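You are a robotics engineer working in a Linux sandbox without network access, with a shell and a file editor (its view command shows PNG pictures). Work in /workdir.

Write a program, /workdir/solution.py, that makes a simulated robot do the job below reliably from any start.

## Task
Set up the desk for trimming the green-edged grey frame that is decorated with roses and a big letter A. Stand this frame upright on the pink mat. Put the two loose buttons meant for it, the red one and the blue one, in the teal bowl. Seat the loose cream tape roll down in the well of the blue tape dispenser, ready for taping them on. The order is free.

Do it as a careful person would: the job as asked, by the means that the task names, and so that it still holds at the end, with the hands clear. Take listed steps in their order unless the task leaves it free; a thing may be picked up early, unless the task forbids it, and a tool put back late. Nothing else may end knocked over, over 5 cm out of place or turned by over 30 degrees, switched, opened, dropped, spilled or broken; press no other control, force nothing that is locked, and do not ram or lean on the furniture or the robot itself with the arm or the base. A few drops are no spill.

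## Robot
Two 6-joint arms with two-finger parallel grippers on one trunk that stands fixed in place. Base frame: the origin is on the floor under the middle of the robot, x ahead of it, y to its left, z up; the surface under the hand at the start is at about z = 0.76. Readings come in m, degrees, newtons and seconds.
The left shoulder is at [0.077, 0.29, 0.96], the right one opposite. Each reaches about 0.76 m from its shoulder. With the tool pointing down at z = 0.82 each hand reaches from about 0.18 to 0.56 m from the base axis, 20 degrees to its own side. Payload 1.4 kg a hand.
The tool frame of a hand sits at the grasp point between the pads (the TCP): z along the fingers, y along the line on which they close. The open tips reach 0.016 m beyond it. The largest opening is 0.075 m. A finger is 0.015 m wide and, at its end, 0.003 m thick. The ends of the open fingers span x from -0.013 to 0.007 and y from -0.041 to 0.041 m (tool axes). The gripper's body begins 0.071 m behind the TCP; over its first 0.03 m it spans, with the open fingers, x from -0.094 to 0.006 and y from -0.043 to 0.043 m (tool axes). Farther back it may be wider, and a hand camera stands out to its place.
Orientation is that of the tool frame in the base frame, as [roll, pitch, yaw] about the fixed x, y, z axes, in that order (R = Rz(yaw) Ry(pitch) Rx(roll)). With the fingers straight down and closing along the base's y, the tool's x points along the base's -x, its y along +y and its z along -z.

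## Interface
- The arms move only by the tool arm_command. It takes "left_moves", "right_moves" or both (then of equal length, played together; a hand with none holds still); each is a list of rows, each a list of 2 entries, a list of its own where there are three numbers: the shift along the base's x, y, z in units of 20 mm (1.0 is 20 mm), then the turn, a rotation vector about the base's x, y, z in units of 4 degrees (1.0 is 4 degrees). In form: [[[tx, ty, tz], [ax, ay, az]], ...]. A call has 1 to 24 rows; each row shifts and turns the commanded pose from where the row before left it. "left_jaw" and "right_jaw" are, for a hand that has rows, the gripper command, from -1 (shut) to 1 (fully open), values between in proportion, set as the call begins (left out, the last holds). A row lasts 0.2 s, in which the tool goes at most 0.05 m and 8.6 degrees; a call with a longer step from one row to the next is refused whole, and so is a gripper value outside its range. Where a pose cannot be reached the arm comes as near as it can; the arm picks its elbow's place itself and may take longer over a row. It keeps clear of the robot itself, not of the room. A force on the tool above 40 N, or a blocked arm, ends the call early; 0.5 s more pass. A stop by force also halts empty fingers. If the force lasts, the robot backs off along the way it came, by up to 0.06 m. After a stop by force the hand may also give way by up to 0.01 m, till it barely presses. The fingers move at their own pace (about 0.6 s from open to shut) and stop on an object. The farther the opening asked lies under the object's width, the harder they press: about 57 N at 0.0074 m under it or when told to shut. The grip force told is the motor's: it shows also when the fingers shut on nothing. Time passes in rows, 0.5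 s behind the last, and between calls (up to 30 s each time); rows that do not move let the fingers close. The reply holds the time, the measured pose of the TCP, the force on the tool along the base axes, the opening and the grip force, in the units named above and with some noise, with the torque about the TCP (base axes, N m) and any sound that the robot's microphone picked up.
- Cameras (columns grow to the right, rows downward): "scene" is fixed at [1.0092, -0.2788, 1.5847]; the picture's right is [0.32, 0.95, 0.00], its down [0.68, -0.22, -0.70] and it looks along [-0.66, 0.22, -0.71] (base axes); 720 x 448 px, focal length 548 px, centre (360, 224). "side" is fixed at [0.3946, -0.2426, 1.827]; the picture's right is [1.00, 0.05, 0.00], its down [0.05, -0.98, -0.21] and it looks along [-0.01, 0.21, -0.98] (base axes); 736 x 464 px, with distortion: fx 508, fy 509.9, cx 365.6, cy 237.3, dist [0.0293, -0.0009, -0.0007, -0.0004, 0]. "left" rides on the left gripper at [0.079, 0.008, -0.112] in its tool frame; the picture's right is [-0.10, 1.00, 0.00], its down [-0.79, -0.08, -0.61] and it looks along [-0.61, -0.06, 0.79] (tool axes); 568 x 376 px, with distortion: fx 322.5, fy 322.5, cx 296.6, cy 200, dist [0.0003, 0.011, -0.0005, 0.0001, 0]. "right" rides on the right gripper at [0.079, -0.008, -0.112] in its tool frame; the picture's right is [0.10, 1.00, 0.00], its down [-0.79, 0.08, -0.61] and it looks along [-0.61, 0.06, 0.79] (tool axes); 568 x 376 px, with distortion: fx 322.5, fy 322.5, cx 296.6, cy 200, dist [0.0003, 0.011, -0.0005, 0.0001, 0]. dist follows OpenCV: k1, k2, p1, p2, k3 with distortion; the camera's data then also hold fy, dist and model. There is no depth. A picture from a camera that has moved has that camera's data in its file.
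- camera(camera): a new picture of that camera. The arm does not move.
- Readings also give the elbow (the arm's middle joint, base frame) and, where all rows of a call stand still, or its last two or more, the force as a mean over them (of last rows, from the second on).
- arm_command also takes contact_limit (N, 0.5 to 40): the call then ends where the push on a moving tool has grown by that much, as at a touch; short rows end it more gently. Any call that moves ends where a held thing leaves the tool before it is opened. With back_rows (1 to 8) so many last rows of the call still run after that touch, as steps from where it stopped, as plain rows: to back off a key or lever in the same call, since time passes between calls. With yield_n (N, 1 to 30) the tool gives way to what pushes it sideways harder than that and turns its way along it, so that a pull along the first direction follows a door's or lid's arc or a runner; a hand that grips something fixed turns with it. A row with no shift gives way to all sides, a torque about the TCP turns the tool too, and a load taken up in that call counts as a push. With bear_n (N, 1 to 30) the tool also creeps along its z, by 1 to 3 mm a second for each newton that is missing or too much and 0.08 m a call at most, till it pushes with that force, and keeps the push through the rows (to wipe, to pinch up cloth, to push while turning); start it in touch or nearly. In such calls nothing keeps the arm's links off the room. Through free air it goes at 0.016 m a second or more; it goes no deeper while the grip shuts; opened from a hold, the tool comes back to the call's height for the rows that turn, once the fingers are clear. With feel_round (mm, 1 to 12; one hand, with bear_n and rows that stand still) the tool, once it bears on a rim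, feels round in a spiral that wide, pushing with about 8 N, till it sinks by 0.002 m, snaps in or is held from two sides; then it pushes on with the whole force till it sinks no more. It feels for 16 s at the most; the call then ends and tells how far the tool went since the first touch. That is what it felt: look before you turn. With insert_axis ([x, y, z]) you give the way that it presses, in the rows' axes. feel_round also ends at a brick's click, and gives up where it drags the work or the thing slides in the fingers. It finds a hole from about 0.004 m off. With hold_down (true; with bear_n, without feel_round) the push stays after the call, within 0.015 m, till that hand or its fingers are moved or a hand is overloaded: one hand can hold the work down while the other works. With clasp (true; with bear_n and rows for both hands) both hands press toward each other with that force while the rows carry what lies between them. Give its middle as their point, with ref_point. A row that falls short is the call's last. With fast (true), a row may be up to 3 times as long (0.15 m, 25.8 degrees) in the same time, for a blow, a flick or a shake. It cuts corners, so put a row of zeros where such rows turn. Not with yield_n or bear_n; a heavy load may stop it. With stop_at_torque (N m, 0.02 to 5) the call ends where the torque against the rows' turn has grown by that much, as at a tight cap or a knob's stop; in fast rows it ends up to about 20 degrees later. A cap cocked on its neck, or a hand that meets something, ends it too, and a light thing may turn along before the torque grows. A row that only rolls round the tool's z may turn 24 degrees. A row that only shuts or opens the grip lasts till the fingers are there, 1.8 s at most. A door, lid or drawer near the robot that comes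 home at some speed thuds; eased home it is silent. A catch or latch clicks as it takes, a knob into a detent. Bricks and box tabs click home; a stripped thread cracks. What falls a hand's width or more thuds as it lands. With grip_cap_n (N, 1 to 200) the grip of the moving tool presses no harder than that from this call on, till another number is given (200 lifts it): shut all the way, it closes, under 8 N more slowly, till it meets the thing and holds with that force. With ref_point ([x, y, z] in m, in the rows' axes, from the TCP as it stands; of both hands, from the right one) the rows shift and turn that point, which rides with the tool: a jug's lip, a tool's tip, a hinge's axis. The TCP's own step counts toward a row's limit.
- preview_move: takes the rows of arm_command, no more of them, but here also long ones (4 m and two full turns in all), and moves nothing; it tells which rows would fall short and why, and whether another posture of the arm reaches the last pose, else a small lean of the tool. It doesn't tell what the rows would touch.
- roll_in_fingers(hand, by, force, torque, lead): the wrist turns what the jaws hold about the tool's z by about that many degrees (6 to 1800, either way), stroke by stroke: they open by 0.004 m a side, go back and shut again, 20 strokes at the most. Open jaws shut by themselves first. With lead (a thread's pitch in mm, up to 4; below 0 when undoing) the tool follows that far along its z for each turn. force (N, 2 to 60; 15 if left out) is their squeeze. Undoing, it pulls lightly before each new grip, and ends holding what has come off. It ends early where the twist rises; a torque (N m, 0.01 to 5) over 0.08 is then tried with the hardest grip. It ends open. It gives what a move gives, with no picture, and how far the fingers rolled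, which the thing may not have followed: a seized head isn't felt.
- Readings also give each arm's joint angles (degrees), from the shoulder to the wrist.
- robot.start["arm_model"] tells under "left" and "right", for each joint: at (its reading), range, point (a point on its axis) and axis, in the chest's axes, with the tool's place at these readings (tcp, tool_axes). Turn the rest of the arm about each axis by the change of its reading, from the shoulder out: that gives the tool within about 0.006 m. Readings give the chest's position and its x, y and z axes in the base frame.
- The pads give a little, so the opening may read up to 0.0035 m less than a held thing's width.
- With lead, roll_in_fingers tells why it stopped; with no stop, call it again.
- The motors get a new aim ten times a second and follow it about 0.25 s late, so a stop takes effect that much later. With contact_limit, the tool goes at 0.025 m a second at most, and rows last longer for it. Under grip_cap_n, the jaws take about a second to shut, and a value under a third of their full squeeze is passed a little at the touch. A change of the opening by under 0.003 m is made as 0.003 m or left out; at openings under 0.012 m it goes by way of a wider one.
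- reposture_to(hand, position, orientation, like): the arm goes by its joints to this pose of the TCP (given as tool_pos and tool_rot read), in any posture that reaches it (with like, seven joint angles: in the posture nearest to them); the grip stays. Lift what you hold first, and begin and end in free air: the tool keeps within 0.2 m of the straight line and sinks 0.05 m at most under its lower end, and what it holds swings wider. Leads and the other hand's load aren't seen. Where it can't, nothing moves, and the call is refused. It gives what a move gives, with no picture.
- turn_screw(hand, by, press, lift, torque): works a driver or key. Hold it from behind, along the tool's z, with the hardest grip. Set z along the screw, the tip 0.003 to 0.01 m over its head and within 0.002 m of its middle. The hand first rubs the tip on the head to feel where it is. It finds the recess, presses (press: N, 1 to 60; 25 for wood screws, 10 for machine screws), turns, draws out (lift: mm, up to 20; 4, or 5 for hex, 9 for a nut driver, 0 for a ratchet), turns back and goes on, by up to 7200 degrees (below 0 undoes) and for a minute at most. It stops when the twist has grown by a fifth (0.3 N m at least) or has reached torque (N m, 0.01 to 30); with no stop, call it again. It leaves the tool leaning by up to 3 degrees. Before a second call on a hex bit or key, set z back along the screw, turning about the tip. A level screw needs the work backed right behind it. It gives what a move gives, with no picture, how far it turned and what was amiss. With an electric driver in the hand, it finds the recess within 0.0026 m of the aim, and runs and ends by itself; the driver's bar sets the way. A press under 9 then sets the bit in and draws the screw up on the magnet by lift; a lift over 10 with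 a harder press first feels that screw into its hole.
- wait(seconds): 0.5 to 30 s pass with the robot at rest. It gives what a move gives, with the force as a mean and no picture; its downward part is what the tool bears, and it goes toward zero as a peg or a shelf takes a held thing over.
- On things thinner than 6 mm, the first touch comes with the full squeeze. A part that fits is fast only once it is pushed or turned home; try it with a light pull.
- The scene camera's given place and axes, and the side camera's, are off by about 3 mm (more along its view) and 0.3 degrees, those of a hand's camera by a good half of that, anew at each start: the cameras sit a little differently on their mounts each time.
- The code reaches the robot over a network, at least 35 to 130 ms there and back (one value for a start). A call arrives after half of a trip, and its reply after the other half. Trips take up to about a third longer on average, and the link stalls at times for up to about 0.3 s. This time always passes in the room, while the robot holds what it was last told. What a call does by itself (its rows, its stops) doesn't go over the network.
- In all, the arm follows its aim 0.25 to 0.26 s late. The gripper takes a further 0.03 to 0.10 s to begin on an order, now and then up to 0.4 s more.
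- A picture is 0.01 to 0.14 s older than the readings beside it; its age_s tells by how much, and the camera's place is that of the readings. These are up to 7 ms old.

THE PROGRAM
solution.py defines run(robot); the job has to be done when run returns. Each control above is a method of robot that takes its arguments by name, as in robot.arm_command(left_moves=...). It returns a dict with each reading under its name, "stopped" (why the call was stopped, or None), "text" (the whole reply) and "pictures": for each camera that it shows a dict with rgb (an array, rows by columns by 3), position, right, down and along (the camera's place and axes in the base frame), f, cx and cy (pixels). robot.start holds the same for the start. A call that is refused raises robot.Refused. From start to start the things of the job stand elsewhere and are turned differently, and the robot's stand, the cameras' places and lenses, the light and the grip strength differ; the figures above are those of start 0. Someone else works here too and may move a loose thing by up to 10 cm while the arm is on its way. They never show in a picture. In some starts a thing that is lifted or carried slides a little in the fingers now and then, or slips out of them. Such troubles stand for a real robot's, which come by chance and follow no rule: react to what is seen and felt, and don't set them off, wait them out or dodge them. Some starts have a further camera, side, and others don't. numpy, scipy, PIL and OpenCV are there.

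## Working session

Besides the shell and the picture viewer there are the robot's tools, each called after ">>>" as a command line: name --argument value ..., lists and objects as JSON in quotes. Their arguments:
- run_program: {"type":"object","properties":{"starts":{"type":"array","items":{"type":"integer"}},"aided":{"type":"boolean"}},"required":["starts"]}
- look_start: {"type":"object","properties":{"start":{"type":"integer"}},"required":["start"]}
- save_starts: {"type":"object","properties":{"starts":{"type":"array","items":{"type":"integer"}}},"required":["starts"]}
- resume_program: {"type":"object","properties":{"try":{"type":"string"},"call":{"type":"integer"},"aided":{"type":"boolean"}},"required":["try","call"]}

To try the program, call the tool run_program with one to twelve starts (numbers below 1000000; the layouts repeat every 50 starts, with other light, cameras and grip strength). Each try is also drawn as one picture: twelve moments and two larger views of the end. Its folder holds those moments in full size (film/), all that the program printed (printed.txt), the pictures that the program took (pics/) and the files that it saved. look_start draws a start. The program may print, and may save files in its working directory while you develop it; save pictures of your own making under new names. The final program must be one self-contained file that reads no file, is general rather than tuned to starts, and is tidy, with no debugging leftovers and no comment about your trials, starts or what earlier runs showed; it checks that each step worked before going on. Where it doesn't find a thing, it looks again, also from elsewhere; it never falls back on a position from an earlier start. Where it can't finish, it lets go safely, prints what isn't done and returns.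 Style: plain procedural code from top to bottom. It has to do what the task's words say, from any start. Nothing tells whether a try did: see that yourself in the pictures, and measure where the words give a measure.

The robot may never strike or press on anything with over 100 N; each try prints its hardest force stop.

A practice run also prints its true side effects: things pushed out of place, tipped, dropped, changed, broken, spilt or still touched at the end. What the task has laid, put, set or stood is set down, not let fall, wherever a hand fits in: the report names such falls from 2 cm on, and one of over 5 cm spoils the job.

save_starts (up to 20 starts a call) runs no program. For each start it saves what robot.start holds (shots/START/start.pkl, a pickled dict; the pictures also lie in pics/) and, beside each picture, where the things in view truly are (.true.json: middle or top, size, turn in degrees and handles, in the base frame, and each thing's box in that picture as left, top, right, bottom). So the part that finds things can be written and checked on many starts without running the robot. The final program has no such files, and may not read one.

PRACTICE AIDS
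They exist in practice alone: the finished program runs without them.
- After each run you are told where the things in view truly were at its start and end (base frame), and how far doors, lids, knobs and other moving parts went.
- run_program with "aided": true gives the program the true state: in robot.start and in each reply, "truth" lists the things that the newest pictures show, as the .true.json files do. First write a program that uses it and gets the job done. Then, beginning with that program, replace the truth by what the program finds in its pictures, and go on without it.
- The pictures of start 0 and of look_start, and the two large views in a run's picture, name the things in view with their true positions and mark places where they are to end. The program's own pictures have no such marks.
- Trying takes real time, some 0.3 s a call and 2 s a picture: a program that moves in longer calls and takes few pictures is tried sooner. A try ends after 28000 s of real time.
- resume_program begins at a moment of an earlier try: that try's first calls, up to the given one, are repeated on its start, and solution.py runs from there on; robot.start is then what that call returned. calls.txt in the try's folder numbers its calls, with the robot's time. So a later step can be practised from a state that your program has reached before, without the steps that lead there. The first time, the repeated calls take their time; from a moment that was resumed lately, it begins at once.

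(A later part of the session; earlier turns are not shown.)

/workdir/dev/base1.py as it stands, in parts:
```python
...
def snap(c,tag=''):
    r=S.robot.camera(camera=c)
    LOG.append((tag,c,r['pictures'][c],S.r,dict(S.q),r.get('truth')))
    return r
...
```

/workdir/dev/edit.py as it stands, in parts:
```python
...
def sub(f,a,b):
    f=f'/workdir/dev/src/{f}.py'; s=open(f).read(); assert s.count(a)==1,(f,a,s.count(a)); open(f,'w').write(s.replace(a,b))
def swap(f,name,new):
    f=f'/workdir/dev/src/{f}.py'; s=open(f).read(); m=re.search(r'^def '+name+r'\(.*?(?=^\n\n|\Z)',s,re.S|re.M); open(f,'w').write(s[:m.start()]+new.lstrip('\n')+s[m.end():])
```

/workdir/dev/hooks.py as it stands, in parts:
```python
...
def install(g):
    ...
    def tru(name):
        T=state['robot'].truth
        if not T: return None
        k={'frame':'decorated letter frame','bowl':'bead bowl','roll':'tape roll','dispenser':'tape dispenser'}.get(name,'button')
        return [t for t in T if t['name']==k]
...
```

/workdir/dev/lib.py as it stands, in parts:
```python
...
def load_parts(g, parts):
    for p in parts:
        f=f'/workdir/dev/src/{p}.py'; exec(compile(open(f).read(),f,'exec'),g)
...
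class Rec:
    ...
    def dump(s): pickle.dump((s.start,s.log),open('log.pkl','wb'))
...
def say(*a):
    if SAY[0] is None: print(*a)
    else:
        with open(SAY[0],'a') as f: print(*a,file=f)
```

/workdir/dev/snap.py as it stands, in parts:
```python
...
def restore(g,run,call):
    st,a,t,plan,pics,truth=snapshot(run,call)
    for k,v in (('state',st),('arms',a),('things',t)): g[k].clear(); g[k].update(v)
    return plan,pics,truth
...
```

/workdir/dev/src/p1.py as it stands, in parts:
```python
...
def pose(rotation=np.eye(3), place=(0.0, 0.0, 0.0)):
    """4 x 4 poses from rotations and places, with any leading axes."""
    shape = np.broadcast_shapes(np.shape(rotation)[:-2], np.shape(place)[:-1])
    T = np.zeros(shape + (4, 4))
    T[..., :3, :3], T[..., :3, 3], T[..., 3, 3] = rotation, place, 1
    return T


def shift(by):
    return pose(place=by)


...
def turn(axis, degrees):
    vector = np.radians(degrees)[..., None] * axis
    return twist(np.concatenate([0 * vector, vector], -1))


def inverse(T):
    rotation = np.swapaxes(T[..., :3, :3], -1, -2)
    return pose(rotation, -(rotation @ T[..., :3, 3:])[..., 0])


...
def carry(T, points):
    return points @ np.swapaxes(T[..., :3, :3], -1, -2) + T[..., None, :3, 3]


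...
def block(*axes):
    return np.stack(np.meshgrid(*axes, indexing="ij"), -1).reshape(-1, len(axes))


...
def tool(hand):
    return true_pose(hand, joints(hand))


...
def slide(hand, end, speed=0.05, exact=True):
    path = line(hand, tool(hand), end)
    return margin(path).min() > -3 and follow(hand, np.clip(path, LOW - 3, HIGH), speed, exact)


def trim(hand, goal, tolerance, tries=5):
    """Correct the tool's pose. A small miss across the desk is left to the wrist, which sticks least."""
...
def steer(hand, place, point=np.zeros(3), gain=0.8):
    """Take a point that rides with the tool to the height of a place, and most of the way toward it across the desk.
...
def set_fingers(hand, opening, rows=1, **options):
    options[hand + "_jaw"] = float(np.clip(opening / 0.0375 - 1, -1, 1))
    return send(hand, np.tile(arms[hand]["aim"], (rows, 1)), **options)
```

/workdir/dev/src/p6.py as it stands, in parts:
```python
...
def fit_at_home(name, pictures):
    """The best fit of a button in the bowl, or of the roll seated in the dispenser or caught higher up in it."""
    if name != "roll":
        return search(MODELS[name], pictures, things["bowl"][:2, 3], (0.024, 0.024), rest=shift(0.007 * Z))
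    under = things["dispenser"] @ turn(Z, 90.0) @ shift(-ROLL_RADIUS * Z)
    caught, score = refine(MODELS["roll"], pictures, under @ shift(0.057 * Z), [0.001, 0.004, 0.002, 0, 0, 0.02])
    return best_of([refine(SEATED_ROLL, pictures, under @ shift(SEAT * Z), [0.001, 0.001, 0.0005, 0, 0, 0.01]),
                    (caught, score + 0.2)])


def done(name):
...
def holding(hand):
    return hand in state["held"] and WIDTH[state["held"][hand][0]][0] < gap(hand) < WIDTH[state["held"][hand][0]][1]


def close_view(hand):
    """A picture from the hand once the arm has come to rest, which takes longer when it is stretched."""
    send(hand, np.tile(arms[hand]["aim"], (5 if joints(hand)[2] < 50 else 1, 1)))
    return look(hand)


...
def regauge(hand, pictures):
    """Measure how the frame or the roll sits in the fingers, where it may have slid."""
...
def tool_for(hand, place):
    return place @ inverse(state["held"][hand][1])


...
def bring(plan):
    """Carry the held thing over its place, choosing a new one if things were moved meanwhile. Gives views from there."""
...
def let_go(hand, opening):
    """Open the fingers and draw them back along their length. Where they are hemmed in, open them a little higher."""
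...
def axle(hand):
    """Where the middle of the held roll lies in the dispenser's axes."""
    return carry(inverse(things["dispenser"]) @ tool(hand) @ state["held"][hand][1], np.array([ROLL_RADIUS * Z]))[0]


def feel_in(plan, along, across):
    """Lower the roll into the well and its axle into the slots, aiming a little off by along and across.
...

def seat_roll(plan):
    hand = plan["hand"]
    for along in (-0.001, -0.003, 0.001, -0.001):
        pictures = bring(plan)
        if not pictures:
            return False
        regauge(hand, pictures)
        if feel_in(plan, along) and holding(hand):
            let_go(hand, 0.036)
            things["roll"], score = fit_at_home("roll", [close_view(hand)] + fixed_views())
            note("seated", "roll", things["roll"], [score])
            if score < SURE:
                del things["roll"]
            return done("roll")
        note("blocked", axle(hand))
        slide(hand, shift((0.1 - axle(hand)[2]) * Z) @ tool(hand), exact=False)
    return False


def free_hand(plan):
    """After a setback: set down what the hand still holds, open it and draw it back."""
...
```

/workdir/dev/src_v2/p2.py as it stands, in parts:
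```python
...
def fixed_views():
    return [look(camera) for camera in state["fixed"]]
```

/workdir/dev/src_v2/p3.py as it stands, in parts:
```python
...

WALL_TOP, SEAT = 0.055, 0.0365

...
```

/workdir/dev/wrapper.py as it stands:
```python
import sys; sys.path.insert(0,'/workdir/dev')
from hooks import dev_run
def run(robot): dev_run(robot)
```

```bash
cd /workdir/dev; cat hooks.py; cat snap.py; cat edit.py; cat show.sh; ls /workdir/runs; cat /workdir/runs/013_start3/say.txt | grep -v '^  ' | head -150
```

```text
from lib import *
def install(g):
    np=g['np']; state=g['state']; things=g['things']
    def tru(name):
        T=state['robot'].truth
        if not T: return None
        k={'frame':'decorated letter frame','bowl':'bead bowl','roll':'tape roll','dispenser':'tape dispenser'}.get(name,'button')
        return [t for t in T if t['name']==k]
    def fmt(name,T):
        c={'roll':[0,0,0.0255],'dispenser':[-0.007,0,0.028],'frame':[0,0,0.069],'bowl':[0,0,0.023]}.get(name,[0,0,0.002]); P=T[:3,:3]@c+T[:3,3]; yaw=np.degrees(np.arctan2(T[1,0],T[0,0]))
        s=f'{(P*1e3).round(1)} yaw {yaw:.0f}'; t=tru(name)
        if t:
            t=min(t,key=lambda t:np.linalg.norm(P-t['centre'])); a=(yaw-t['yaw']-90*(name=='dispenser')+90)%180-90
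            s+=f" err {((P-t['centre'])*1e3).round(1)}"+('' if 'b' in name else f' {a:.1f}')
        return s
    def note(tag,*a):
        if tag=='plan': p=a[0]; say('PLAN',p['name'],p['hand'],'final' if p['final'] else 'STOPOVER',f"{p['score']:.1f}",'place',p['place'][:3,3],'skew',np.degrees(g['untwist'](p['skew'])[3:]).round(),'q',g['joints_for'](p['hand'],things[p['name']]@p['skew']@p['hold']).round(),g['joints_for'](p['hand'],p['place']@p['hold']).round())
        elif len(a)>2 and np.shape(a[1])==(4,4): say(tag,a[0],fmt(a[0],a[1]),np.round(a[2],2),*[(np.asarray(x)*1e3).round(1) if isinstance(x,np.ndarray) else x for x in a[3:]])
        else: say(tag,*[(np.asarray(x)*1e3).round(1) if isinstance(x,(np.ndarray,float)) else x for x in a])
    g['note']=note
    look0=g['look']
    def look(c):
        p=look0(c)
        if c in g['SIDE']: say(f"  pic#{getattr(state['robot'],'i',0) if isinstance(state['robot'],Replay) else len(state['robot'].log)}",c[0],'' if p['placed'] else 'UNPLACED',f"q={p['quality']:.2f} a={p['area']*1e4:.0f} chi={p.get('chi',-1):.0f}",(p.get('miss',np.zeros(6))*[1e3,1e3,1e3,57,57,57]).round(1))
        return p
    g['look']=look
    travel0=g['travel']
    def travel(*a,**k):
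        ok=travel0(*a,**k)
        if not ok: say('TRAVEL FAILED',a)
        return ok
    g['travel']=travel
PARTS=['p1','p2','p3','p4','p5','p6']
def dev_run(robot):
    g={}; load_parts(g,PARTS); install(g); robot=Rec(robot); open('source.py','w').write(source(PARTS)); t=time.process_time()
    try: g['run'](robot)
    finally: robot.dump(); say('cpu',time.process_time()-t)
"""snap.py RUN CALL : replay RUN with its own source up to CALL and save the program's state"""
from lib import *
import lib
def snapshot(run,call):
    f=f'/workdir/tmp/snap_{run}_{call}.pkl'
    if not os.path.exists(f):
        g={}; exec(compile(open(f'/workdir/runs/{run}/source.py').read(),'src','exec'),g); plans=[]; pics=[]
        g['note']=lambda tag,*a: plans.append(a[0]) if tag=='plan' else None
        look0=g['look']
        def look(c):
            p=look0(c); pics.append((R.i,{k:v for k,v in p.items() if k in ('rgb','pose','f','fy','cx','cy','lens','open','camera')})); return p
        g['look']=look
        R=Replay(run); R.log=R.log[:call]
        try: g['run'](R)
        except Done as e: assert R.i==call,(R.i,call)
        st={k:v for k,v in g['state'].items() if k!='robot'}
        pickle.dump((st,g['arms'],g['things'],plans[-1] if plans else None,dict(pics[-8:]),R.truth),open(f,'wb'))
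    return pickle.load(open(f,'rb'))
def restore(g,run,call):
    st,a,t,plan,pics,truth=snapshot(run,call)
    for k,v in (('state',st),('arms',a),('things',t)): g[k].clear(); g[k].update(v)
    return plan,pics,truth
if __name__=='__main__':
    for a in sys.argv[1:]: run,c=a.split(':'); snapshot(run,int(c)); print('ok',a)
import re
def sub(f,a,b):
    f=f'/workdir/dev/src/{f}.py'; s=open(f).read(); assert s.count(a)==1,(f,a,s.count(a)); open(f,'w').write(s.replace(a,b))
def swap(f,name,new):
    f=f'/workdir/dev/src/{f}.py'; s=open(f).read(); m=re.search(r'^def '+name+r'\(.*?(?=^\n\n|\Z)',s,re.S|re.M); open(f,'w').write(s[:m.start()]+new.lstrip('\n')+s[m.end():])
#!/bin/bash
# show.sh run [pattern-from] [pattern-to]
sed -e 's/stopped in row/STOP/; s/ (left hand)//; s/ (right hand)//; s/right_jaw/jaw/; s/left_jaw/jaw/; s/.grip_cap_n.: 200, //' /workdir/runs/$1/say.txt | sed -n "/${2:-.}/,/${3:-ZZZ}/p" | cut -c1-${W:-150}
003_start0
004_start4
004_start7
005_start4
005_start7
006_start4
007_start0
007_start1
007_start2
008_start2
008_start4
009_start2
009_start4
010_start4
011_start0
011_start1
011_start3
012_start3
013_start3
TRIAL 0 0
refit dispenser [503.1  -9.5 788. ] yaw -1 err [3.1 0.5 0. ] -0.9 [1.3  0.53] False
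regauge roll [506.3  -7.5 850.5] yaw 90 err [ 3.3  1.5 -0.5] -0.5 [1.23 1.22] [ -0.   -0.   -0.  -24.5  -0.  -22. ]
step [ 1.5 -0.7 97.3] true [ 0. -3. 98.] strip [0.816, 0.816] [0.5, -0.01]
step [-0.1 -1.  89.5] true [-1. -4. 90.] strip [0.816, 0.816] [0.5, -0.01]
step [-2.9  1.1 87.9] true [-3.  0. 89.] strip [0.816, 0.816] [0.5, -0.01]
step [-1.3  0.1 88.5] true [-1. -1. 89.] strip [0.816, 0.816] [0.5, -0.01]
over [-1.5 -0.  88.5] true [-1. -1. 89.] strip [0.816, 0.816] [0.5, -0.01]
step [ 0.2 -1.2 80. ] true [ 0. -2. 80.] strip [0.816, 0.816] [0.5, -0.01]
step [ 0.5  0.1 70.3] true [ 0. -1. 71.] strip [0.816, 0.816] [0.5, -0.01]
step [-0.8  1.1 68. ] true [-1.  0. 68.] strip [0.816, 0.816] [0.5, -0.01]
step [-1.7 -0.4 67.6] true [-1. -1. 67.] strip [0.816, 0.816] [0.5, -0.01]
near [-1.5 -0.2 67.5] 5.6 51.0 true [-1. -1. 67.] strip [0.816, 0.816] [0.5, -0.01]
step [-0.9 -0.6 63.3] true [ 0. -1. 63.] strip [0.814, 0.816] [0.5, -0.01]
step [ 0.5 -1.5 56.8] true [ 1. -2. 57.] strip [0.814, 0.816] [0.5, -0.01]
down [ 0.5 -1.5 56.8] true [ 1. -2. 57.] strip [0.814, 0.816] [0.5, -0.01]
END False [ 0.5 -1.5 56.8] true [ 1. -2. 57.] strip [0.814, 0.816] [0.5, -0.01]
TRIAL 0 0
refit dispenser [502.7  -9.4 788. ] yaw -1 err [2.7 0.6 0. ] -1.0 [1.36 0.55] False
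regauge roll [510.7  -9.2 856.2] yaw 90 err [2.7 1.8 0.2] 0.4 [1.26 1.25] [ -0.   -0.1  -0.  -25.7  -0.   -9. ]
step [-2.2 -0.8 92.1] true [-2. -1. 92.] strip [0.816, 0.816] [0.5, -0.01]
step [-0.7 -0.  88.3] true [-1. -1. 89.] strip [0.816, 0.816] [0.5, -0.01]
over [-0.6  0.  88.4] true [-1. -1. 89.] strip [0.816, 0.816] [0.5, -0.01]
step [-0.9  0.4 78.1] true [-1. -1. 79.] strip [0.816, 0.816] [0.5, -0.01]
step [-0.9 -0.8 73.1] true [-1. -2. 74.] strip [0.816, 0.816] [0.5, -0.01]
step [-1.3  1.1 64.2] true [-2.  0. 65.] strip [0.813, 0.816] [0.5, -0.01]
step [-2.  -0.3 64.7] true [-2. -1. 65.] strip [0.813, 0.816] [0.5, -0.01]
step [-0.4  0.7 63.1] true [ 0. -1. 64.] strip [0.814, 0.816] [0.5, -0.01]
near [-0.6  0.4 63. ] 5.5 51.0 true [ 0. -1. 64.] strip [0.814, 0.816] [0.5, -0.01]
step [-0.8 -0.6 63.1] true [ 0. -1. 63.] strip [0.814, 0.816] [0.5, -0.01]
step [-0.4 -2.  57.3] true [ 0. -2. 57.] strip [0.812, 0.816] [0.5, -0.01]
down [-0.4 -2.  57.3] true [ 0. -2. 57.] strip [0.812, 0.816] [0.5, -0.01]
END False [-0.4 -2.  57.3] true [ 0. -2. 57.] strip [0.812, 0.816] [0.5, -0.01]
TRIAL 0 0
refit dispenser [503.   -8.8 788. ] yaw -1 err [3.  1.2 0. ] -0.6 [1.43 0.54] False
regauge roll [507.7 -12.4 854.1] yaw 88 err [2.7 1.6 0.1] 0.5 [1.29 1.27] [ 0.1  0.  -0.3 10.7  0.   2.8]
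step [ 0.6 -0.3 99.3] true [  1.  -1. 100.] strip [0.816, 0.816] [0.5, -0.01]
step [-0.5 -0.4 84.9] true [ 0. -1. 86.] strip [0.816, 0.816] [0.5, -0.01]
over [-0.3 -0.7 85.3] true [ 0. -1. 86.] strip [0.816, 0.816] [0.5, -0.01]
step [-1.7  0.9 75.6] true [-2.  1. 76.] strip [0.816, 0.816] [0.5, -0.01]
step [ 0.3  0.2 73.3] true [ 0.  0. 74.] strip [0.816, 0.816] [0.5, -0.01]
step [-1.2  0.7 68. ] true [-1.  1. 68.] strip [0.816, 0.816] [0.5, -0.01]
step [-1.5  1.1 67.3] true [-1.  1. 68.] strip [0.816, 0.816] [0.5, -0.01]
step [-2.4  0.4 66.4] true [-1.  0. 67.] strip [0.815, 0.816] [0.5, -0.01]
step [-0.9  0.7 67.3] true [ 0.  0. 67.] strip [0.815, 0.816] [0.5, -0.01]
near [-0.8  0.8 67.2] 5.4 51.0 true [ 0.  0. 67.] strip [0.815, 0.816] [0.5, -0.01]
step [ 0.6 -1.4 63.4] true [ 2. -1. 64.] strip [0.815, 0.816] [0.5, -0.01]
step [ 1.2 -0.5 56.8] true [ 1. -2. 57.] strip [0.814, 0.817] [0.5, -0.01]
down [ 1.2 -0.5 56.8] true [ 1. -2. 57.] strip [0.814, 0.817] [0.5, -0.01]
END False [ 1.2 -0.5 56.8] true [ 1. -2. 57.] strip [0.814, 0.817] [0.5, -0.01]
TRIAL 0 0
refit dispenser [502.4  -9.7 788. ] yaw -1 err [2.4 0.3 0. ] -1.1 [1.22 0.51] False
regauge roll [510.1  -6.8 858.8] yaw 90 err [ 3.1  1.2 -0.2] 1.2 [1.32 1.3 ] [  0.1  -0.1   0.1 -14.7  -0.   -1.4]
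step [-0.6 -0.6 92.5] true [-1. -2. 93.] strip [0.815, 0.816] [0.5, -0.01]
step [-0.8 -0.3 84.4] true [-1. -2. 85.] strip [0.815, 0.816] [0.5, -0.01]
over [-1.  -0.1 84.7] true [-1. -2. 85.] strip [0.815, 0.816] [0.5, -0.01]
step [-2.6  0.5 77.1] true [-3. -1. 77.] strip [0.815, 0.816] [0.5, -0.01]
step [-1.2  0.3 72.6] true [-2. -1. 73.] strip [0.815, 0.816] [0.5, -0.01]
step [ 0.1 -0.7 68.9] true [ 0. -2. 69.] strip [0.815, 0.816] [0.5, -0.01]
step [-1.7  2.1 63.9] true [-2. -1. 64.] strip [0.812, 0.816] [0.5, -0.01]
step [-2.2  0.4 64.3] true [-2. -1. 64.] strip [0.812, 0.816] [0.5, -0.01]
step [-0.6  0.1 63.6] true [-1. -2. 63.] strip [0.812, 0.816] [0.5, -0.01]
near [-0.7 -0.2 63.5] 5.4 51.0 true [-1. -2. 63.] strip [0.812, 0.816] [0.5, -0.01]
step [-0.3 -0.4 63.7] true [-1. -2. 63.] strip [0.812, 0.816] [0.5, -0.01]
step [-0.1 -0.6 56.4] true [ 0. -2. 57.] strip [0.811, 0.816] [0.5, -0.01]
down [-0.1 -0.6 56.4] true [ 0. -2. 57.] strip [0.811, 0.816] [0.5, -0.01]
END False [-0.1 -0.6 56.4] true [ 0. -2. 57.] strip [0.811, 0.816] [0.5, -0.01]
TRIAL 0 0
refit dispenser [503.  -9. 788.] yaw -1 err [3. 1. 0.] -0.7 [1.41 0.51] False
regauge roll [508.1 -11.1 854.1] yaw 89 err [3.1 1.9 0.1] 0.8 [1.3 1.3] [ 0.   0.1 -0.2  2.7  0.  -0.1]
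step [-1.9  0.8 94.4] true [-1.  0. 94.] strip [0.816, 0.816] [0.5, -0.01]
step [ 0.5 -0.9 91.1] true [ 1. -2. 92.] strip [0.816, 0.816] [0.5, -0.01]
step [-3.1  3.4 86.4] true [-3.  2. 87.] strip [0.816, 0.816] [0.5, -0.01]
step [ 0.3 -1.1 90.7] true [ 1. -2. 90.] strip [0.816, 0.816] [0.5, -0.01]
step [-1.8 -1.1 89.8] true [-2. -2. 90.] strip [0.816, 0.816] [0.5, -0.01]
step [-1.4  1.2 89.8] true [-1.  1. 90.] strip [0.816, 0.816] [0.5, -0.01]
over [-1.4  1.2 89.8] true [-1.  1. 90.] strip [0.816, 0.816] [0.5, -0.01]
step [ 0.6 -1.  76.6] true [ 1. -2. 77.] strip [0.816, 0.816] [0.5, -0.01]
step [-1.3  0.5 71. ] true [ 0.  0. 72.] strip [0.816, 0.816] [0.5, -0.01]
step [-0.2 -0.3 69.3] true [ 1. -1. 70.] strip [0.816, 0.816] [0.5, -0.01]
step [-1.6  0.4 66.9] true [-1. -1. 67.] strip [0.815, 0.816] [0.5, -0.01]
step [-0.7 -0.4 65.9] true [ 0. -1. 66.] strip [0.815, 0.816] [0.5, -0.01]
near [-0.9 -0.4 65.9] 5.2 51.0 true [ 0. -1. 66.] strip [0.815, 0.816] [0.5, -0.01]
step [-0.1  0.2 64. ] true [ 0. -2. 64.] strip [0.815, 0.816] [0.5, -0.01]
step [-0.5 -0.1 52.3] true [ 0. -1. 53.] strip [0.81, 0.816] [0.5, -0.01]
down [-0.5 -0.1 52.3] true [ 0. -1. 53.] strip [0.81, 0.816] [0.5, -0.01]
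END True [-0.5 -0.1 52.3] true [ 0. -1. 53.] strip [0.81, 0.816] [0.5, -0.01]
TRIAL 0 0
refit dispenser [502.8  -9.2 788. ] yaw -1 err [2.8 0.8 0. ] -0.6 [1.31 0.55] False
regauge roll [508.1  -6.9 853.3] yaw 89 err [ 2.1  2.1 -0.7] -0.1 [1.29 1.29] [ 0.3 -0.1  0.  -6.8 -0.  12.5]
step [ 1.  -2.6 93.3] true [ 2. -3. 94.] strip [0.816, 0.816] [0.5, -0.01]
step [-2.5  1.6 82.9] true [-2.  1. 83.] strip [0.816, 0.816] [0.5, -0.01]
step [-0.8  0.2 83.1] true [ 0. -1. 84.] strip [0.816, 0.816] [0.5, -0.01]
over [-0.7  0.2 83. ] true [ 0. -1. 83.] strip [0.816, 0.816] [0.5, -0.01]
step [-1.  -0.8 81.8] true [ 0. -1. 82.] strip [0.816, 0.816] [0.5, -0.01]
step [-1.1  0.7 74.7] true [ 0.  0. 75.] strip [0.816, 0.816] [0.5, -0.01]
step [ 1.4 -0.7 68.8] true [ 1. -2. 69.] strip [0.816, 0.816] [0.5, -0.01]
step [-1.7 -0.7 66.5] true [-1. -1. 66.] strip [0.815, 0.816] [0.5, -0.01]
near [-1.5 -0.2 66.6] 5.5 51.0 true [-1. -1. 66.] strip [0.815, 0.816] [0.5, -0.01]
step [-0.4 -0.6 62.2] true [ 0. -2. 62.] strip [0.813, 0.816] [0.5, -0.01]
step [-1.1 -1.2 56.4] true [ 0. -2. 57.] strip [0.811, 0.816] [0.5, -0.01]
down [-1.1 -1.2 56.4] true [ 0. -2. 57.] strip [0.811, 0.816] [0.5, -0.01]
END False [-1.1 -1.2 56.4] true [ 0. -2. 57.] strip [0.811, 0.816] [0.5, -0.01]
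TRIAL 0 0
refit dispenser [503.5  -8.8 788. ] yaw -0 err [3.5 1.2 0. ] -0.5 [1.41 0.51] False
regauge roll [509.9 -11.5 858.2] yaw 89 err [2.9 1.5 0.2] -0.0 [1.24 1.24] [-0.3  0.   0.  22.3  0.  -8.1]
step [-2.1  1.5 89.9] true [-2.  0. 90.] strip [0.816, 0.816] [0.5, -0.01]
step [-1.4  0.6 88.5] true [-1.  0. 88.] strip [0.816, 0.816] [0.5, -0.01]
over [-1.7  0.6 88.5] true [-1.  0. 88.] strip [0.816, 0.816] [0.5, -0.01]
step [-1.8 -0.2 75.6] true [ 0. -1. 76.] strip [0.816, 0.816] [0.5, -0.01]
step [ 0.2 -0.1 73.3] true [ 2.  0. 75.] strip [0.816, 0.816] [0.5, -0.01]
step [ 0.7 -0.4 68.5] true [ 2. -1. 69.] strip [0.816, 0.816] [0.5, -0.01]
step [-3.7  1.9 63. ] true [-2.  2. 63.] strip [0.811, 0.816] [0.5, -0.01]
step [-2.5  0.2 63.6] true [-1.  1. 63.] strip [0.813, 0.816] [0.5, -0.01]
step [-0.3  0.  64.2] true [ 0. -1. 64.] strip [0.813, 0.816] [0.5, -0.01]
near [-0.2 -0.6 64.7] 5.3 51.0 true [ 1. -1. 64.] strip [0.813, 0.816] [0.5, -0.01]
step [ 0.9 -1.5 63.9] true [ 2. -2. 64.] strip [0.816, 0.816] [0.5, -0.01]
step [ 0.2 -2.1 57.8] true [ 2. -2. 59.] strip [0.816, 0.816] [0.5, -0.01]
down [ 0.2 -2.1 57.8] true [ 2. -2. 59.] strip [0.816, 0.816] [0.5, -0.01]
END False [ 0.2 -2.1 57.8] true [ 2. -2. 59.] strip [0.816, 0.816] [0.5, -0.01]
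TRIAL 0 0
refit dispenser [502.6  -9.6 788. ] yaw -1 err [2.6 0.4 0. ] -0.9 [1.26 0.57] False
regauge roll [510.6  -7.4 852.8] yaw 89 err [ 2.6  1.6 -0.2] 0.5 [1.31 1.3 ] [  0.3   0.1  -0.  -13.4  -0.   10.6]
step [ 0.4 -0.4 97.1] true [-1. -3. 97.] strip [0.816, 0.816] [0.5, -0.01]
step [-2.2  0.6 83.2] true [-3. -3. 83.] strip [0.816, 0.816] [0.5, -0.01]
step [-1.4  2.2 83.2] true [-2. -1. 83.] strip [0.816, 0.816] [0.5, -0.01]
step [-0.6 -0.7 83.8] true [ 0. -2. 84.] strip [0.816, 0.816] [0.5, -0.01]
over [-0.5 -0.6 83.6] true [ 0. -2. 84.] strip [0.816, 0.816] [0.5, -0.01]
step [-0.7 -1.5 80.8] true [ 0. -2. 82.] strip [0.816, 0.816] [0.5, -0.01]
step [ 3.1 -1.6 79.6] true [ 3. -3. 81.] strip [0.816, 0.816] [0.5, -0.01]
END False [ 3.1 -1.6 79.6] true [ 3. -3. 81.] strip [0.816, 0.816] [0.5, -0.01]
TRIAL 0 0
refit dispenser [502.4  -9.8 788. ] yaw -1 err [2.4 0.2 0. ] -1.0 [1.32 0.51] False
regauge roll [509.4  -8.3 857.3] yaw 91 err [ 2.4  1.7 -0.7] 1.0 [1.26 1.24] [ -0.4  -0.2   0.2 -13.9  -0.  -21.6]
step [-0.5 -0.3 95.2] true [-1. -2. 95.] strip [0.816, 0.816] [0.5, -0.01]
step [-0.5 -0.5 85.5] true [-1. -2. 86.] strip [0.816, 0.816] [0.5, -0.01]
over [-0.4 -0.7 86.1] true [-1. -2. 86.] strip [0.816, 0.816] [0.5, -0.01]
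step [-1.4 -0.9 79.6] true [-1. -3. 80.] strip [0.816, 0.816] [0.5, -0.01]
step [-0.1 -0.4 80. ] true [-1. -3. 80.] strip [0.816, 0.816] [0.5, -0.01]
END False [-0.1 -0.4 80. ] true [-1. -3. 80.] strip [0.816, 0.816] [0.5, -0.01]
TRIAL 0 0
refit dispenser [503.4  -8.9 788. ] yaw -0 err [3.4 1.1 0. ] -0.4 [1.4 0.5] False
regauge roll [507.  -10.8 854. ] yaw 88 err [ 3.   2.2 -0. ] 1.1 [1.24 1.23] [ 0.2  0.1 -0.3 10.4  0.   7.4]
step [-1.6  1.  94.5] true [-2. -1. 94.] strip [0.816, 0.816] [0.5, -0.01]
step [-0.5 -1.4 89.8] true [ 0. -3. 90.] strip [0.816, 0.816] [0.5, -0.01]
step [-1.7  0.7 89.4] true [-1.  0. 90.] strip [0.816, 0.816] [0.5, -0.01]
over [-1.6  0.3 89.6] true [-1.  0. 90.] strip [0.816, 0.816] [0.5, -0.01]
step [-0.1  0.5 76.6] true [ 0. -1. 77.] strip [0.816, 0.816] [0.5, -0.01]
step [-1.6 -1.1 70.9] true [-1. -2. 71.] strip [0.816, 0.816] [0.5, -0.01]
step [-0.9  0.2 67. ] true [ 0. -1. 67.] strip [0.816, 0.816] [0.5, -0.01]
```

```bash
cd /workdir/dev; cat > exp2.py <<'EOF'
from lib import *
import hooks, snap
def go(robot,run,call,aims):
    g={}; load_parts(g,hooks.PARTS); hooks.install(g); R=Rec(robot)
    plan,_,truth=snap.restore(g,run,call); g['state'].update(robot=R); R.truth=truth
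    globals().update({k:v for k,v in g.items() if not k.startswith('__')})
    hand=plan['hand']; note0=g['note']
    def note(tag,*a):
        T={t['name']:t for t in R.truth}; ex=''
        if 'tape roll' in T and 'tape dispenser' in T and tag in ('over','near','down','END','loose'):
            D=T['tape dispenser']; ex=('true',(turn(Z,-D['yaw']-90.0)[:3,:3]@(np.array(T['tape roll']['centre'])-D['centre'])-[0.007,0,-0.028]),'strip',T.get('tape strip',{}).get('foot_top_z'),D['centre'][:2])
        if tag!='step': note0(tag,*a,*ex)
    g['note']=note
    old=inverse(things['dispenser'])@plan['place']; yaw=90.0 if old[1,0]>0 else -90.0
    plan['place']=things['dispenser']@shift((RELEASE-ROLL_RADIUS)*Z)@turn(Z,yaw)@shift(ROLL_RADIUS*Z)@pose(turn(Z,-yaw)[:3,:3]@old[:3,:3])@shift(-ROLL_RADIUS*Z)
    try:
        for ex,ey in aims:
            say('TRIAL',ex,ey)
            pictures=bring(plan); regauge(hand,pictures)
            ok=feel_in(plan,ex/1e3,ey/1e3); note('END',ok,axle(hand))
            if 0.055<axle(hand)[2]<0.06: break
            slide(hand, shift((0.1 - axle(hand)[2]) * Z) @ tool(hand), exact=False)
        middle = carry(state["held"][hand][1], np.array([ROLL_RADIUS * Z]))[0]
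        set_fingers(hand,0.025,2); close_view(hand); note('loose',axle(hand))
        h=axle(hand)[2]
        for y in (0.006,-0.006,0.0):
            steer(hand, carry(things["dispenser"], np.array([[0,y,axle(hand)[2]]]))[0], middle, 1.0)
            close_view(hand); note('loose',axle(hand))
        let_go(hand,0.036); close_view(hand); fixed_views(); note('loose')
    finally: R.dump()
EOF
cat > ../solution.py <<'EOF'
import sys; sys.path.insert(0,'/workdir/dev')
import exp2
def run(robot): exp2.go(robot,'011_start3',41,[(-0.8,-0.3)]*5)
EOF
```

```text
(no output)
```

>>> resume_program --try "011_start3" --call 41 --aided true

```text
start 3: the program ran to its end; ended at 135 s after 44 calls; force stops 0; side effects: none; picture: runs/014_start3/film.png
truly, at the start (base frame, m): decorated letter frame middle [0.412, 0.291, 0.829], turned 154.0 degrees; pink craft mat middle [0.708, 0.05, 0.761], turned -103.0 degrees; button middle [0.542, 0.126, 0.762], turned -169.0 degrees; bead bowl middle [0.413, -0.233, 0.783], turned 122.0 degrees; button middle [0.34, 0.041, 0.762], turned -178.0 degrees; tape roll middle [0.444, 0.123, 0.785], turned 152.0 degrees; tape dispenser well top [0.507, -0.01, 0.77], turned -90.0 degrees; frame strut middle [0.394, 0.247, 0.8], turned to 59.5 degrees (shut 0.0, open 60.0); tape strip middle [0.465, -0.01, 0.816], turned -90.0 degrees; tape dispenser middle [0.5, -0.01, 0.788], turned -90.0 degrees; chipboard scrap middle [0.59, -0.151, 0.761], turned -65.0 degrees; ink pad middle [0.64, 0.38, 0.768], turned -90.0 degrees; middle desk drawer middle [0.481, 0.05, 0.653], slid to 0.0 (shut 0.0, open 0.32); rubber stamp middle [0.6, 0.49, 0.774], turned -90.0 degrees
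truly, at the end (base frame, m): decorated letter frame middle [0.412, 0.291, 0.829], turned 154.0 degrees; pink craft mat middle [0.708, 0.05, 0.761], turned -103.0 degrees; button middle [0.542, 0.126, 0.762], turned -169.0 degrees; bead bowl middle [0.413, -0.233, 0.783], turned 122.0 degrees; button middle [0.34, 0.041, 0.762], turned -178.0 degrees; tape roll middle [0.508, -0.011, 0.795], turned -89.0 degrees; tape dispenser well top [0.508, -0.01, 0.77], turned -90.0 degrees; tape strip middle [0.465, -0.01, 0.816], turned -90.0 degrees; tape dispenser middle [0.5, -0.01, 0.788], turned -90.0 degrees; chipboard scrap middle [0.59, -0.151, 0.761], turned -65.0 degrees; frame strut middle [0.394, 0.247, 0.8], turned to 59.5 degrees (shut 0.0, open 60.0); sequin pot lid middle [0.743, 0.001, 0.778], turned -90.0 degrees; sequin pot middle [0.743, 0.001, 0.769], turned -90.0 degrees; self-adhesive rose middle [0.69, -0.185, 0.766], turned -53.0 degrees; waxed backing card middle [0.68, -0.208, 0.76], turned -98.0 degrees; chipboard scrap middle [0.582, -0.28, 0.761], turned -20.0 degrees
truly, parts that move: frame strut turns from 0 (shut) to 60 (open) degrees: 59.5 at the start, 59.5 to 59.5 on the way, 59.5 at the end; middle desk drawer slides from 0 (shut) to 320 (open) mm: 0 at the start, 0 to 0 on the way, 0 at the end
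```

```bash
cd /workdir/dev; ./show.sh 014_start3 | tail -40
```

```text
  #11 t=105.6 l n=5  [0.4945, -0.0176, 0.8752] F [-1.2, 0.4, 1.9] gap 0.018 54.6  
  #12 t=107.2 l n=5  [0.494, -0.0157, 0.8632] F [0.0, -0.1, 2.3] gap 0.018 55.0  
  #13 t=108.5 l n=4  [0.4932, -0.0162, 0.8601] F [-1.8, 2.3, 1.4] gap 0.018 55.5  
  #14 t=109.3 l n=1  [0.4932, -0.0162, 0.8601] F [-2.6, 2.2, -0.1] gap 0.018 54.7  
  pic#15 l  q=0.84 a=982 chi=1 [-0.2  0.1  0.8 -0.  -0.  -0.2]
  #16 t=110.9 l n=4  [0.4945, -0.0185, 0.8582] F [1.6, -1.5, 0.3] gap 0.018 55.2  
  #17 t=111.7 l n=1  [0.4945, -0.0184, 0.8581] F [2.2, -1.2, 0.5] gap 0.018 55.4  
  pic#18 l  q=0.85 a=966 chi=1 [-0.3  0.1 -0.4  0.   0.  -0.1]
  #19 t=113.3 l n=4  [0.4925, -0.0157, 0.8572] F [-1.6, 1.5, -0.5] gap 0.018 55.1  
  #20 t=114.1 l n=1  [0.4925, -0.0157, 0.8572] F [-2.4, 1.4, -1.1] gap 0.018 55.4  
  pic#21 l  q=0.85 a=956 chi=1 [ 0.2  0.1  0.3 -0.1  0.1 -0.1]
  #22 t=115.8 l n=4  [0.4946, -0.0171, 0.858] F [3.2, -4.9, -0.1] gap 0.018 54.8  
  #23 t=116.5 l n=1  [0.4942, -0.0175, 0.8579] F [0.9, -1.5, 0.2] gap 0.018 55.4  
  pic#24 l  q=0.85 a=978 chi=0 [ 0.2  0.4 -0.3  0.  -0.  -0. ]
near [-0.8 -0.9 65.5] 5.4 51.0 true [ 0. -1. 65.] strip [0.812, 0.816] [0.5, -0.01]
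  #25 t=118.2 l n=4  [0.4954, -0.0184, 0.8568] F [0.1, -1.7, 1.7] gap 0.018 55.1  
  #26 t=119.7 l n=5  [0.4955, -0.019, 0.8496] F [-0.4, 1.5, 3.2] gap 0.018 55.0  
down [ 0.8 -1.5 56.3] true [ 2. -2. 57.] strip [0.816, 0.816] [0.5, -0.01]
END False [ 0.8 -1.5 56.3] true [ 2. -2. 57.] strip [0.816, 0.816] [0.5, -0.01]
  #27 t=120.7 l n=2 {'jaw': -0.33333333333333326} [0.4951, -0.0185, 0.8465] F [-2.4, 1.6, 0.9] gap 0.0251 0.1  
  #28 t=121.5 l n=1  [0.4951, -0.0185, 0.8465] F [-2.1, 1.3, 0.4] gap 0.0251 0.0  
  pic#29 l  q=0.87 a=914 chi=1 [-0.2 -0.6  0.6  0.1  0.  -0.1]
loose [-0.5 -2.3 53.8] true [ 0.  0. 35.] strip [0.816, 0.816] [0.5, -0.01]
  #30 t=123.5 l n=6  [0.4952, -0.0112, 0.8432] F [2.8, -2.3, 1.6] gap 0.0251 0.3  
  #31 t=124.3 l n=1  [0.4951, -0.0111, 0.8431] F [1.5, -1.4, 1.2] gap 0.0251 0.3  
  pic#32 l  q=0.84 a=859 chi=0 [ 0.1 -0.3 -0.2  0.   0.  -0.1]
loose [ 0.4  5.6 50.9] true [ 1.  1. 35.] strip [0.816, 0.816] [0.5, -0.01]
  #33 t=126.3 l n=6  [0.4947, -0.0204, 0.8427] F [-1.5, 3.0, 0.6] gap 0.0251 0.1  
  #34 t=127.0 l n=1  [0.4947, -0.0204, 0.8427] F [-2.5, 0.8, -0.4] gap 0.0251 0.2  
  pic#35 l  q=0.86 a=872 chi=0 [-0.2 -0.1  0.2  0.1  0.  -0. ]
loose [ 0.4 -3.9 50.6] true [ 1. -1. 35.] strip [0.816, 0.816] [0.5, -0.01]
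  #36 t=128.9 l n=5  [0.4939, -0.0171, 0.8425] F [-0.5, 1.1, -0.5] gap 0.0251 0.0  
  #37 t=129.6 l n=1  [0.4939, -0.0171, 0.8425] F [-0.7, 0.5, 0.2] gap 0.0251 0.0  
  pic#38 l  q=0.86 a=878 chi=0 [ 0.1  0.2 -0.2 -0.   0.  -0.1]
loose [-1.  -0.9 50.2] true [ 1. -1. 35.] strip [0.816, 0.816] [0.5, -0.01]
  #39 t=131.3 l n=2 {'jaw': -0.040000000000000036} [0.494, -0.0168, 0.8425] F [0.0, -1.5, 0.9] gap 0.0361 0.1  
  #40 t=133.8 l n=10  [0.4666, -0.0122, 0.8876] F [4.1, -3.5, 0.0] gap 0.0361 0.1  
  #41 t=134.6 l n=1  [0.4665, -0.0122, 0.8876] F [4.9, -3.4, -1.0] gap 0.0361 0.1  
  pic#42 l  q=0.86 a=1198 chi=3 [ 1.   1.3 -1.2  0.1 -0.1  0. ]
loose true [ 1. -1. 35.] strip [0.816, 0.816] [0.5, -0.01]
```

```bash
cd /workdir/dev; cat > ../solution.py <<'EOF'
import sys; sys.path.insert(0,'/workdir/dev')
import exp2
def run(robot): exp2.go(robot,'011_start3',41,[(0.5,2.7),(0.5,3.0),(0.5,3.3),(0.5,3),(0.5,3),(0.5,3.5)])
EOF
```

```text
(no output)
```

>>> resume_program --try "011_start3" --call 41 --aided true

```text
start 3: the program ran to its end; ended at 140 s after 49 calls; force stops 0; side effects: none; picture: runs/015_start3/film.png
truly, at the start (base frame, m): decorated letter frame middle [0.412, 0.291, 0.829], turned 154.0 degrees; pink craft mat middle [0.708, 0.05, 0.761], turned -103.0 degrees; button middle [0.542, 0.126, 0.762], turned -169.0 degrees; bead bowl middle [0.413, -0.233, 0.783], turned 122.0 degrees; button middle [0.34, 0.041, 0.762], turned -178.0 degrees; tape roll middle [0.444, 0.123, 0.785], turned 152.0 degrees; tape dispenser well top [0.507, -0.01, 0.77], turned -90.0 degrees; frame strut middle [0.394, 0.247, 0.8], turned to 59.5 degrees (shut 0.0, open 60.0); tape strip middle [0.465, -0.01, 0.816], turned -90.0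 degrees; tape dispenser middle [0.5, -0.01, 0.788], turned -90.0 degrees; chipboard scrap middle [0.59, -0.151, 0.761], turned -65.0 degrees; ink pad middle [0.64, 0.38, 0.768], turned -90.0 degrees; middle desk drawer middle [0.481, 0.05, 0.653], slid to 0.0 (shut 0.0, open 0.32); rubber stamp middle [0.6, 0.49, 0.774], turned -90.0 degrees
truly, at the end (base frame, m): decorated letter frame middle [0.412, 0.291, 0.829], turned 154.0 degrees; pink craft mat middle [0.708, 0.05, 0.761], turned -103.0 degrees; button middle [0.542, 0.126, 0.762], turned -169.0 degrees; bead bowl middle [0.413, -0.233, 0.783], turned 122.0 degrees; button middle [0.34, 0.041, 0.762], turned -178.0 degrees; tape roll middle [0.508, -0.009, 0.795], turned -90.0 degrees; tape dispenser well top [0.508, -0.01, 0.77], turned -90.0 degrees; tape strip middle [0.465, -0.01, 0.816], turned -90.0 degrees; tape dispenser middle [0.5, -0.01, 0.788], turned -90.0 degrees; chipboard scrap middle [0.59, -0.151, 0.761], turned -65.0 degrees; frame strut middle [0.394, 0.247, 0.8], turned to 59.5 degrees (shut 0.0, open 60.0); sequin pot lid middle [0.743, 0.001, 0.778], turned -90.0 degrees; sequin pot middle [0.743, 0.001, 0.769], turned -90.0 degrees; self-adhesive rose middle [0.69, -0.185, 0.766], turned -53.0 degrees; waxed backing card middle [0.68, -0.208, 0.76], turned -98.0 degrees; chipboard scrap middle [0.582, -0.28, 0.761], turned -20.0 degrees
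truly, parts that move: frame strut turns from 0 (shut) to 60 (open) degrees: 59.5 at the start, 59.5 to 59.5 on the way, 59.5 at the end; middle desk drawer slides from 0 (shut) to 320 (open) mm: 0 at the start, 0 to 0 on the way, 0 at the end
```

```bash
cd /workdir/dev; ./show.sh 015_start3 | grep -v '^  ' | grep -v '^re'; cat > ../solution.py <<'EOF'
import sys; sys.path.insert(0,'/workdir/dev')
import exp2
def run(robot): exp2.go(robot,'011_start3',41,[(2.2,0.7),(2.5,0.7),(2.5,0.7),(2.5,0.7),(2.5,0.7)])
EOF
```

```text
TRIAL 0.5 2.7
over [-0.6  2.7 81.6] true [ 0.  3. 82.] strip [0.816, 0.816] [0.5, -0.01]
near [-0.7  2.4 65.3] 5.2 51.0 true [ 0.  2. 65.] strip [0.814, 0.816] [0.5, -0.01]
down [ 1.4  1.8 58. ] true [ 2.  2. 58.] strip [0.816, 0.816] [0.5, -0.01]
END False [ 1.4  1.8 58. ] true [ 2.  2. 58.] strip [0.816, 0.816] [0.5, -0.01]
loose [ 0.2  3.6 52. ] true [ 1.  2. 57.] strip [0.813, 0.816] [0.5, -0.01]
loose [-0.6  6.1 50.7] true [ 1.  3. 58.] strip [0.814, 0.816] [0.5, -0.01]
loose [-1.  -3.4 50.2] true [ 1.  1. 35.] strip [0.816, 0.816] [0.5, -0.01]
loose [ 1.1 -0.5 50.5] true [ 1.  1. 35.] strip [0.816, 0.816] [0.5, -0.01]
loose true [ 1.  1. 35.] strip [0.816, 0.816] [0.5, -0.01]
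```

>>> resume_program --try "011_start3" --call 41 --aided true

```text
start 3: the program ran to its end; ended at 133 s after 41 calls; force stops 0; side effects: none; picture: runs/016_start3/film.png
truly, at the start (base frame, m): decorated letter frame middle [0.412, 0.291, 0.829], turned 154.0 degrees; pink craft mat middle [0.708, 0.05, 0.761], turned -103.0 degrees; button middle [0.542, 0.126, 0.762], turned -169.0 degrees; bead bowl middle [0.413, -0.233, 0.783], turned 122.0 degrees; button middle [0.34, 0.041, 0.762], turned -178.0 degrees; tape roll middle [0.444, 0.123, 0.785], turned 152.0 degrees; tape dispenser well top [0.507, -0.01, 0.77], turned -90.0 degrees; frame strut middle [0.394, 0.247, 0.8], turned to 59.5 degrees (shut 0.0, open 60.0); tape strip middle [0.465, -0.01, 0.816], turned -90.0 degrees; tape dispenser middle [0.5, -0.01, 0.788], turned -90.0 degrees; chipboard scrap middle [0.59, -0.151, 0.761], turned -65.0 degrees; ink pad middle [0.64, 0.38, 0.768], turned -90.0 degrees; middle desk drawer middle [0.481, 0.05, 0.653], slid to 0.0 (shut 0.0, open 0.32); rubber stamp middle [0.6, 0.49, 0.774], turned -90.0 degrees
truly, at the end (base frame, m): decorated letter frame middle [0.412, 0.291, 0.829], turned 154.0 degrees; pink craft mat middle [0.708, 0.05, 0.761], turned -103.0 degrees; button middle [0.542, 0.126, 0.762], turned -169.0 degrees; bead bowl middle [0.413, -0.233, 0.783], turned 122.0 degrees; button middle [0.34, 0.041, 0.762], turned -178.0 degrees; tape roll middle [0.512, -0.007, 0.818], turned -90.0 degrees; tape dispenser well top [0.508, -0.01, 0.77], turned -90.0 degrees; tape strip middle [0.465, -0.01, 0.816], turned -90.0 degrees; tape dispenser middle [0.5, -0.01, 0.788], turned -90.0 degrees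; chipboard scrap middle [0.59, -0.151, 0.761], turned -65.0 degrees; frame strut middle [0.394, 0.247, 0.8], turned to 59.5 degrees (shut 0.0, open 60.0); sequin pot lid middle [0.743, 0.001, 0.778], turned -90.0 degrees; sequin pot middle [0.743, 0.001, 0.769], turned -90.0 degrees; self-adhesive rose middle [0.69, -0.185, 0.766], turned -53.0 degrees; waxed backing card middle [0.68, -0.208, 0.76], turned -98.0 degrees; chipboard scrap middle [0.582, -0.28, 0.761], turned -20.0 degrees
truly, parts that move: frame strut turns from 0 (shut) to 60 (open) degrees: 59.5 at the start, 59.5 to 59.5 on the way, 59.5 at the end; middle desk drawer slides from 0 (shut) to 320 (open) mm: 0 at the start, 0 to 0 on the way, 0 at the end
```

```bash
cd /workdir/dev; ./show.sh 016_start3 | grep -v '^  ' | grep -v '^re'
```

```text
TRIAL 2.2 0.7
over [ 1.6  0.2 88.9] true [ 2. -1. 89.] strip [0.816, 0.816] [0.5, -0.01]
near [ 1.8  1.4 67.6] 5.2 51.0 true [ 3.  1. 68.] strip [0.816, 0.816] [0.5, -0.01]
down [ 4.4 -0.  58. ] true [ 5.  0. 59.] strip [0.816, 0.816] [0.5, -0.01]
END False [ 4.4 -0.  58. ] true [ 5.  0. 59.] strip [0.816, 0.816] [0.5, -0.01]
loose [ 4.1 -0.2 58.5] true [ 5.  0. 59.] strip [0.816, 0.816] [0.5, -0.01]
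loose [-1.   6.8 46.4] true [ 5.  3. 59.] strip [0.816, 0.816] [0.5, -0.01]
loose [-0.5  2.2 44.7] true [ 5.  3. 59.] strip [0.816, 0.816] [0.5, -0.01]
loose [-0.5  2.3 44.6] true [ 5.  3. 59.] strip [0.816, 0.816] [0.5, -0.01]
loose true [ 5.  3. 58.] strip [0.816, 0.816] [0.5, -0.01]
```

```bash
cd /workdir/dev; cat > e1.py <<'EOF'
from edit import *
swap('p6','feel_in','''
def feel_in(plan, aim):
    """Lower the roll into the well, aiming a little off by aim. True if its axle ends in the slots or on their brink.

    The fingers' ends stay over the walls. Where the roll brushes the tape that lies out to the cutter, it only goes down.
    """
    hand = plan["hand"]
    middle = carry(state["held"][hand][1], np.array([ROLL_RADIUS * Z]))[0]

    def lower_to(height, gain=0.8):
        steer(hand, carry(things["dispenser"], np.array([[*aim, height]]))[0], middle, gain)
        note("step", axle(hand))

    trim(hand, tool_for(hand, shift((0.1 - RELEASE) * Z) @ plan["place"]), 0.003)
    for upper, lower in ((0.094, 0.087), (0.079, 0.071)):
        lower_to(upper)
        lower_to(lower)
        if lower < 0.08 and axle(hand)[2] > 0.077:
            return False
        for _ in range(4):
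            close_view(hand)
            if np.hypot(*axle(hand)[:2] - aim) < 0.0012:
                break
            lower_to(axle(hand)[2])
        note("near", axle(hand))
    tips = carry(tool(hand), block([-0.005, 0.007], [0.0], [0.016]))[:, 2].min() - DESK - axle(hand)[2]
    depth = np.clip(WALL_TOP + 0.005 - tips, RELEASE, WALL_TOP)
    lower_to(0.062, 0.5)
    lower_to(max(depth, 0.053), 0.0)
    if abs(axle(hand)[2] - BRINK) > 0.002:
        lower_to(max(depth, axle(hand)[2] - 0.007), 0.0)
    note("down", axle(hand), tips)
    return axle(hand)[2] < WALL_TOP or (axle(hand)[2] < BRINK + 0.0035 and abs(axle(hand)[0]) < 0.0022)


def settle(hand):
    """Ease the grip so that the axle drops home. If one of its ends hangs on a wall, nudge the roll to either side."""
    across = things["dispenser"][:3, 1]
    centred = shift(-axle(hand)[1] * across) @ tool(hand)
    set_fingers(hand, ROLL_WIDTH + 0.006, 2)
    for side in np.sign(axle(hand)[1]) * np.array([-1, 1]):
        things["roll"], score = fit_at_home("roll", [close_view(hand)])
        note("loose", "roll", things["roll"], [score])
        if done("roll") or not slide(hand, shift(0.0055 * side * across) @ centred, 0.02, exact=False):
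            break
''')
swap('p6','seat_roll','''
def seat_roll(plan):
    hand = plan["hand"]
    for aim in np.array([(-0.5, 0), (-1.2, 1.2), (-0.5, -1.2), (-1.2, 0), (-0.5, 2.2), (-1.2, -2.2)]) / 1000:
        pictures = bring(plan)
        if not pictures:
            return False
        regauge(hand, pictures)
        if feel_in(plan, aim) and holding(hand):
            settle(hand)
            let_go(hand, 0.036)
            things["roll"], score = fit_at_home("roll", [close_view(hand)] + fixed_views())
            note("seated", "roll", things["roll"], [score])
            if score < SURE:
                del things["roll"]
            return done("roll")
        note("blocked", axle(hand))
        slide(hand, shift((0.1 - axle(hand)[2]) * Z) @ tool(hand), exact=False)
    return False
''')
sub('p3','WALL_TOP, SEAT = 0.055, 0.0365','WALL_TOP, BRINK, SEAT = 0.055, 0.0575, 0.0365')
sub('p6','under @ shift(0.057 * Z)','under @ shift(BRINK * Z)')
s=open('hooks.py').read()
s=s.replace("""        else: say(tag,*[(np""","""        elif tag in ('near','down','blocked','step') and isinstance(a[0],np.ndarray) and tru('roll') and tru('dispenser'):
            D=tru('dispenser')[0]; t=g['turn'](g['Z'],-D['yaw']-90.0)[:3,:3]@(np.array(tru('roll')[0]['centre'])-D['centre'])-[0.007,0,-0.028]
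            say(('  ' if tag=='step' else '')+tag,*[(np.asarray(x)*1e3).round(1) for x in a],'true',(t*1e3).round(1),'strip',[t.get('foot_top_z') for t in state['robot'].truth if t['name']=='tape strip'])
        else: say(tag,*[(np""")
open('hooks.py','w').write(s)
EOF
python3 e1.py; cp wrapper.py ../solution.py; python3 -c "
from lib import *
g={}; load_parts(g,['p1','p2','p3','p4','p5','p6']); print('ok')"
```

```text
ok
```

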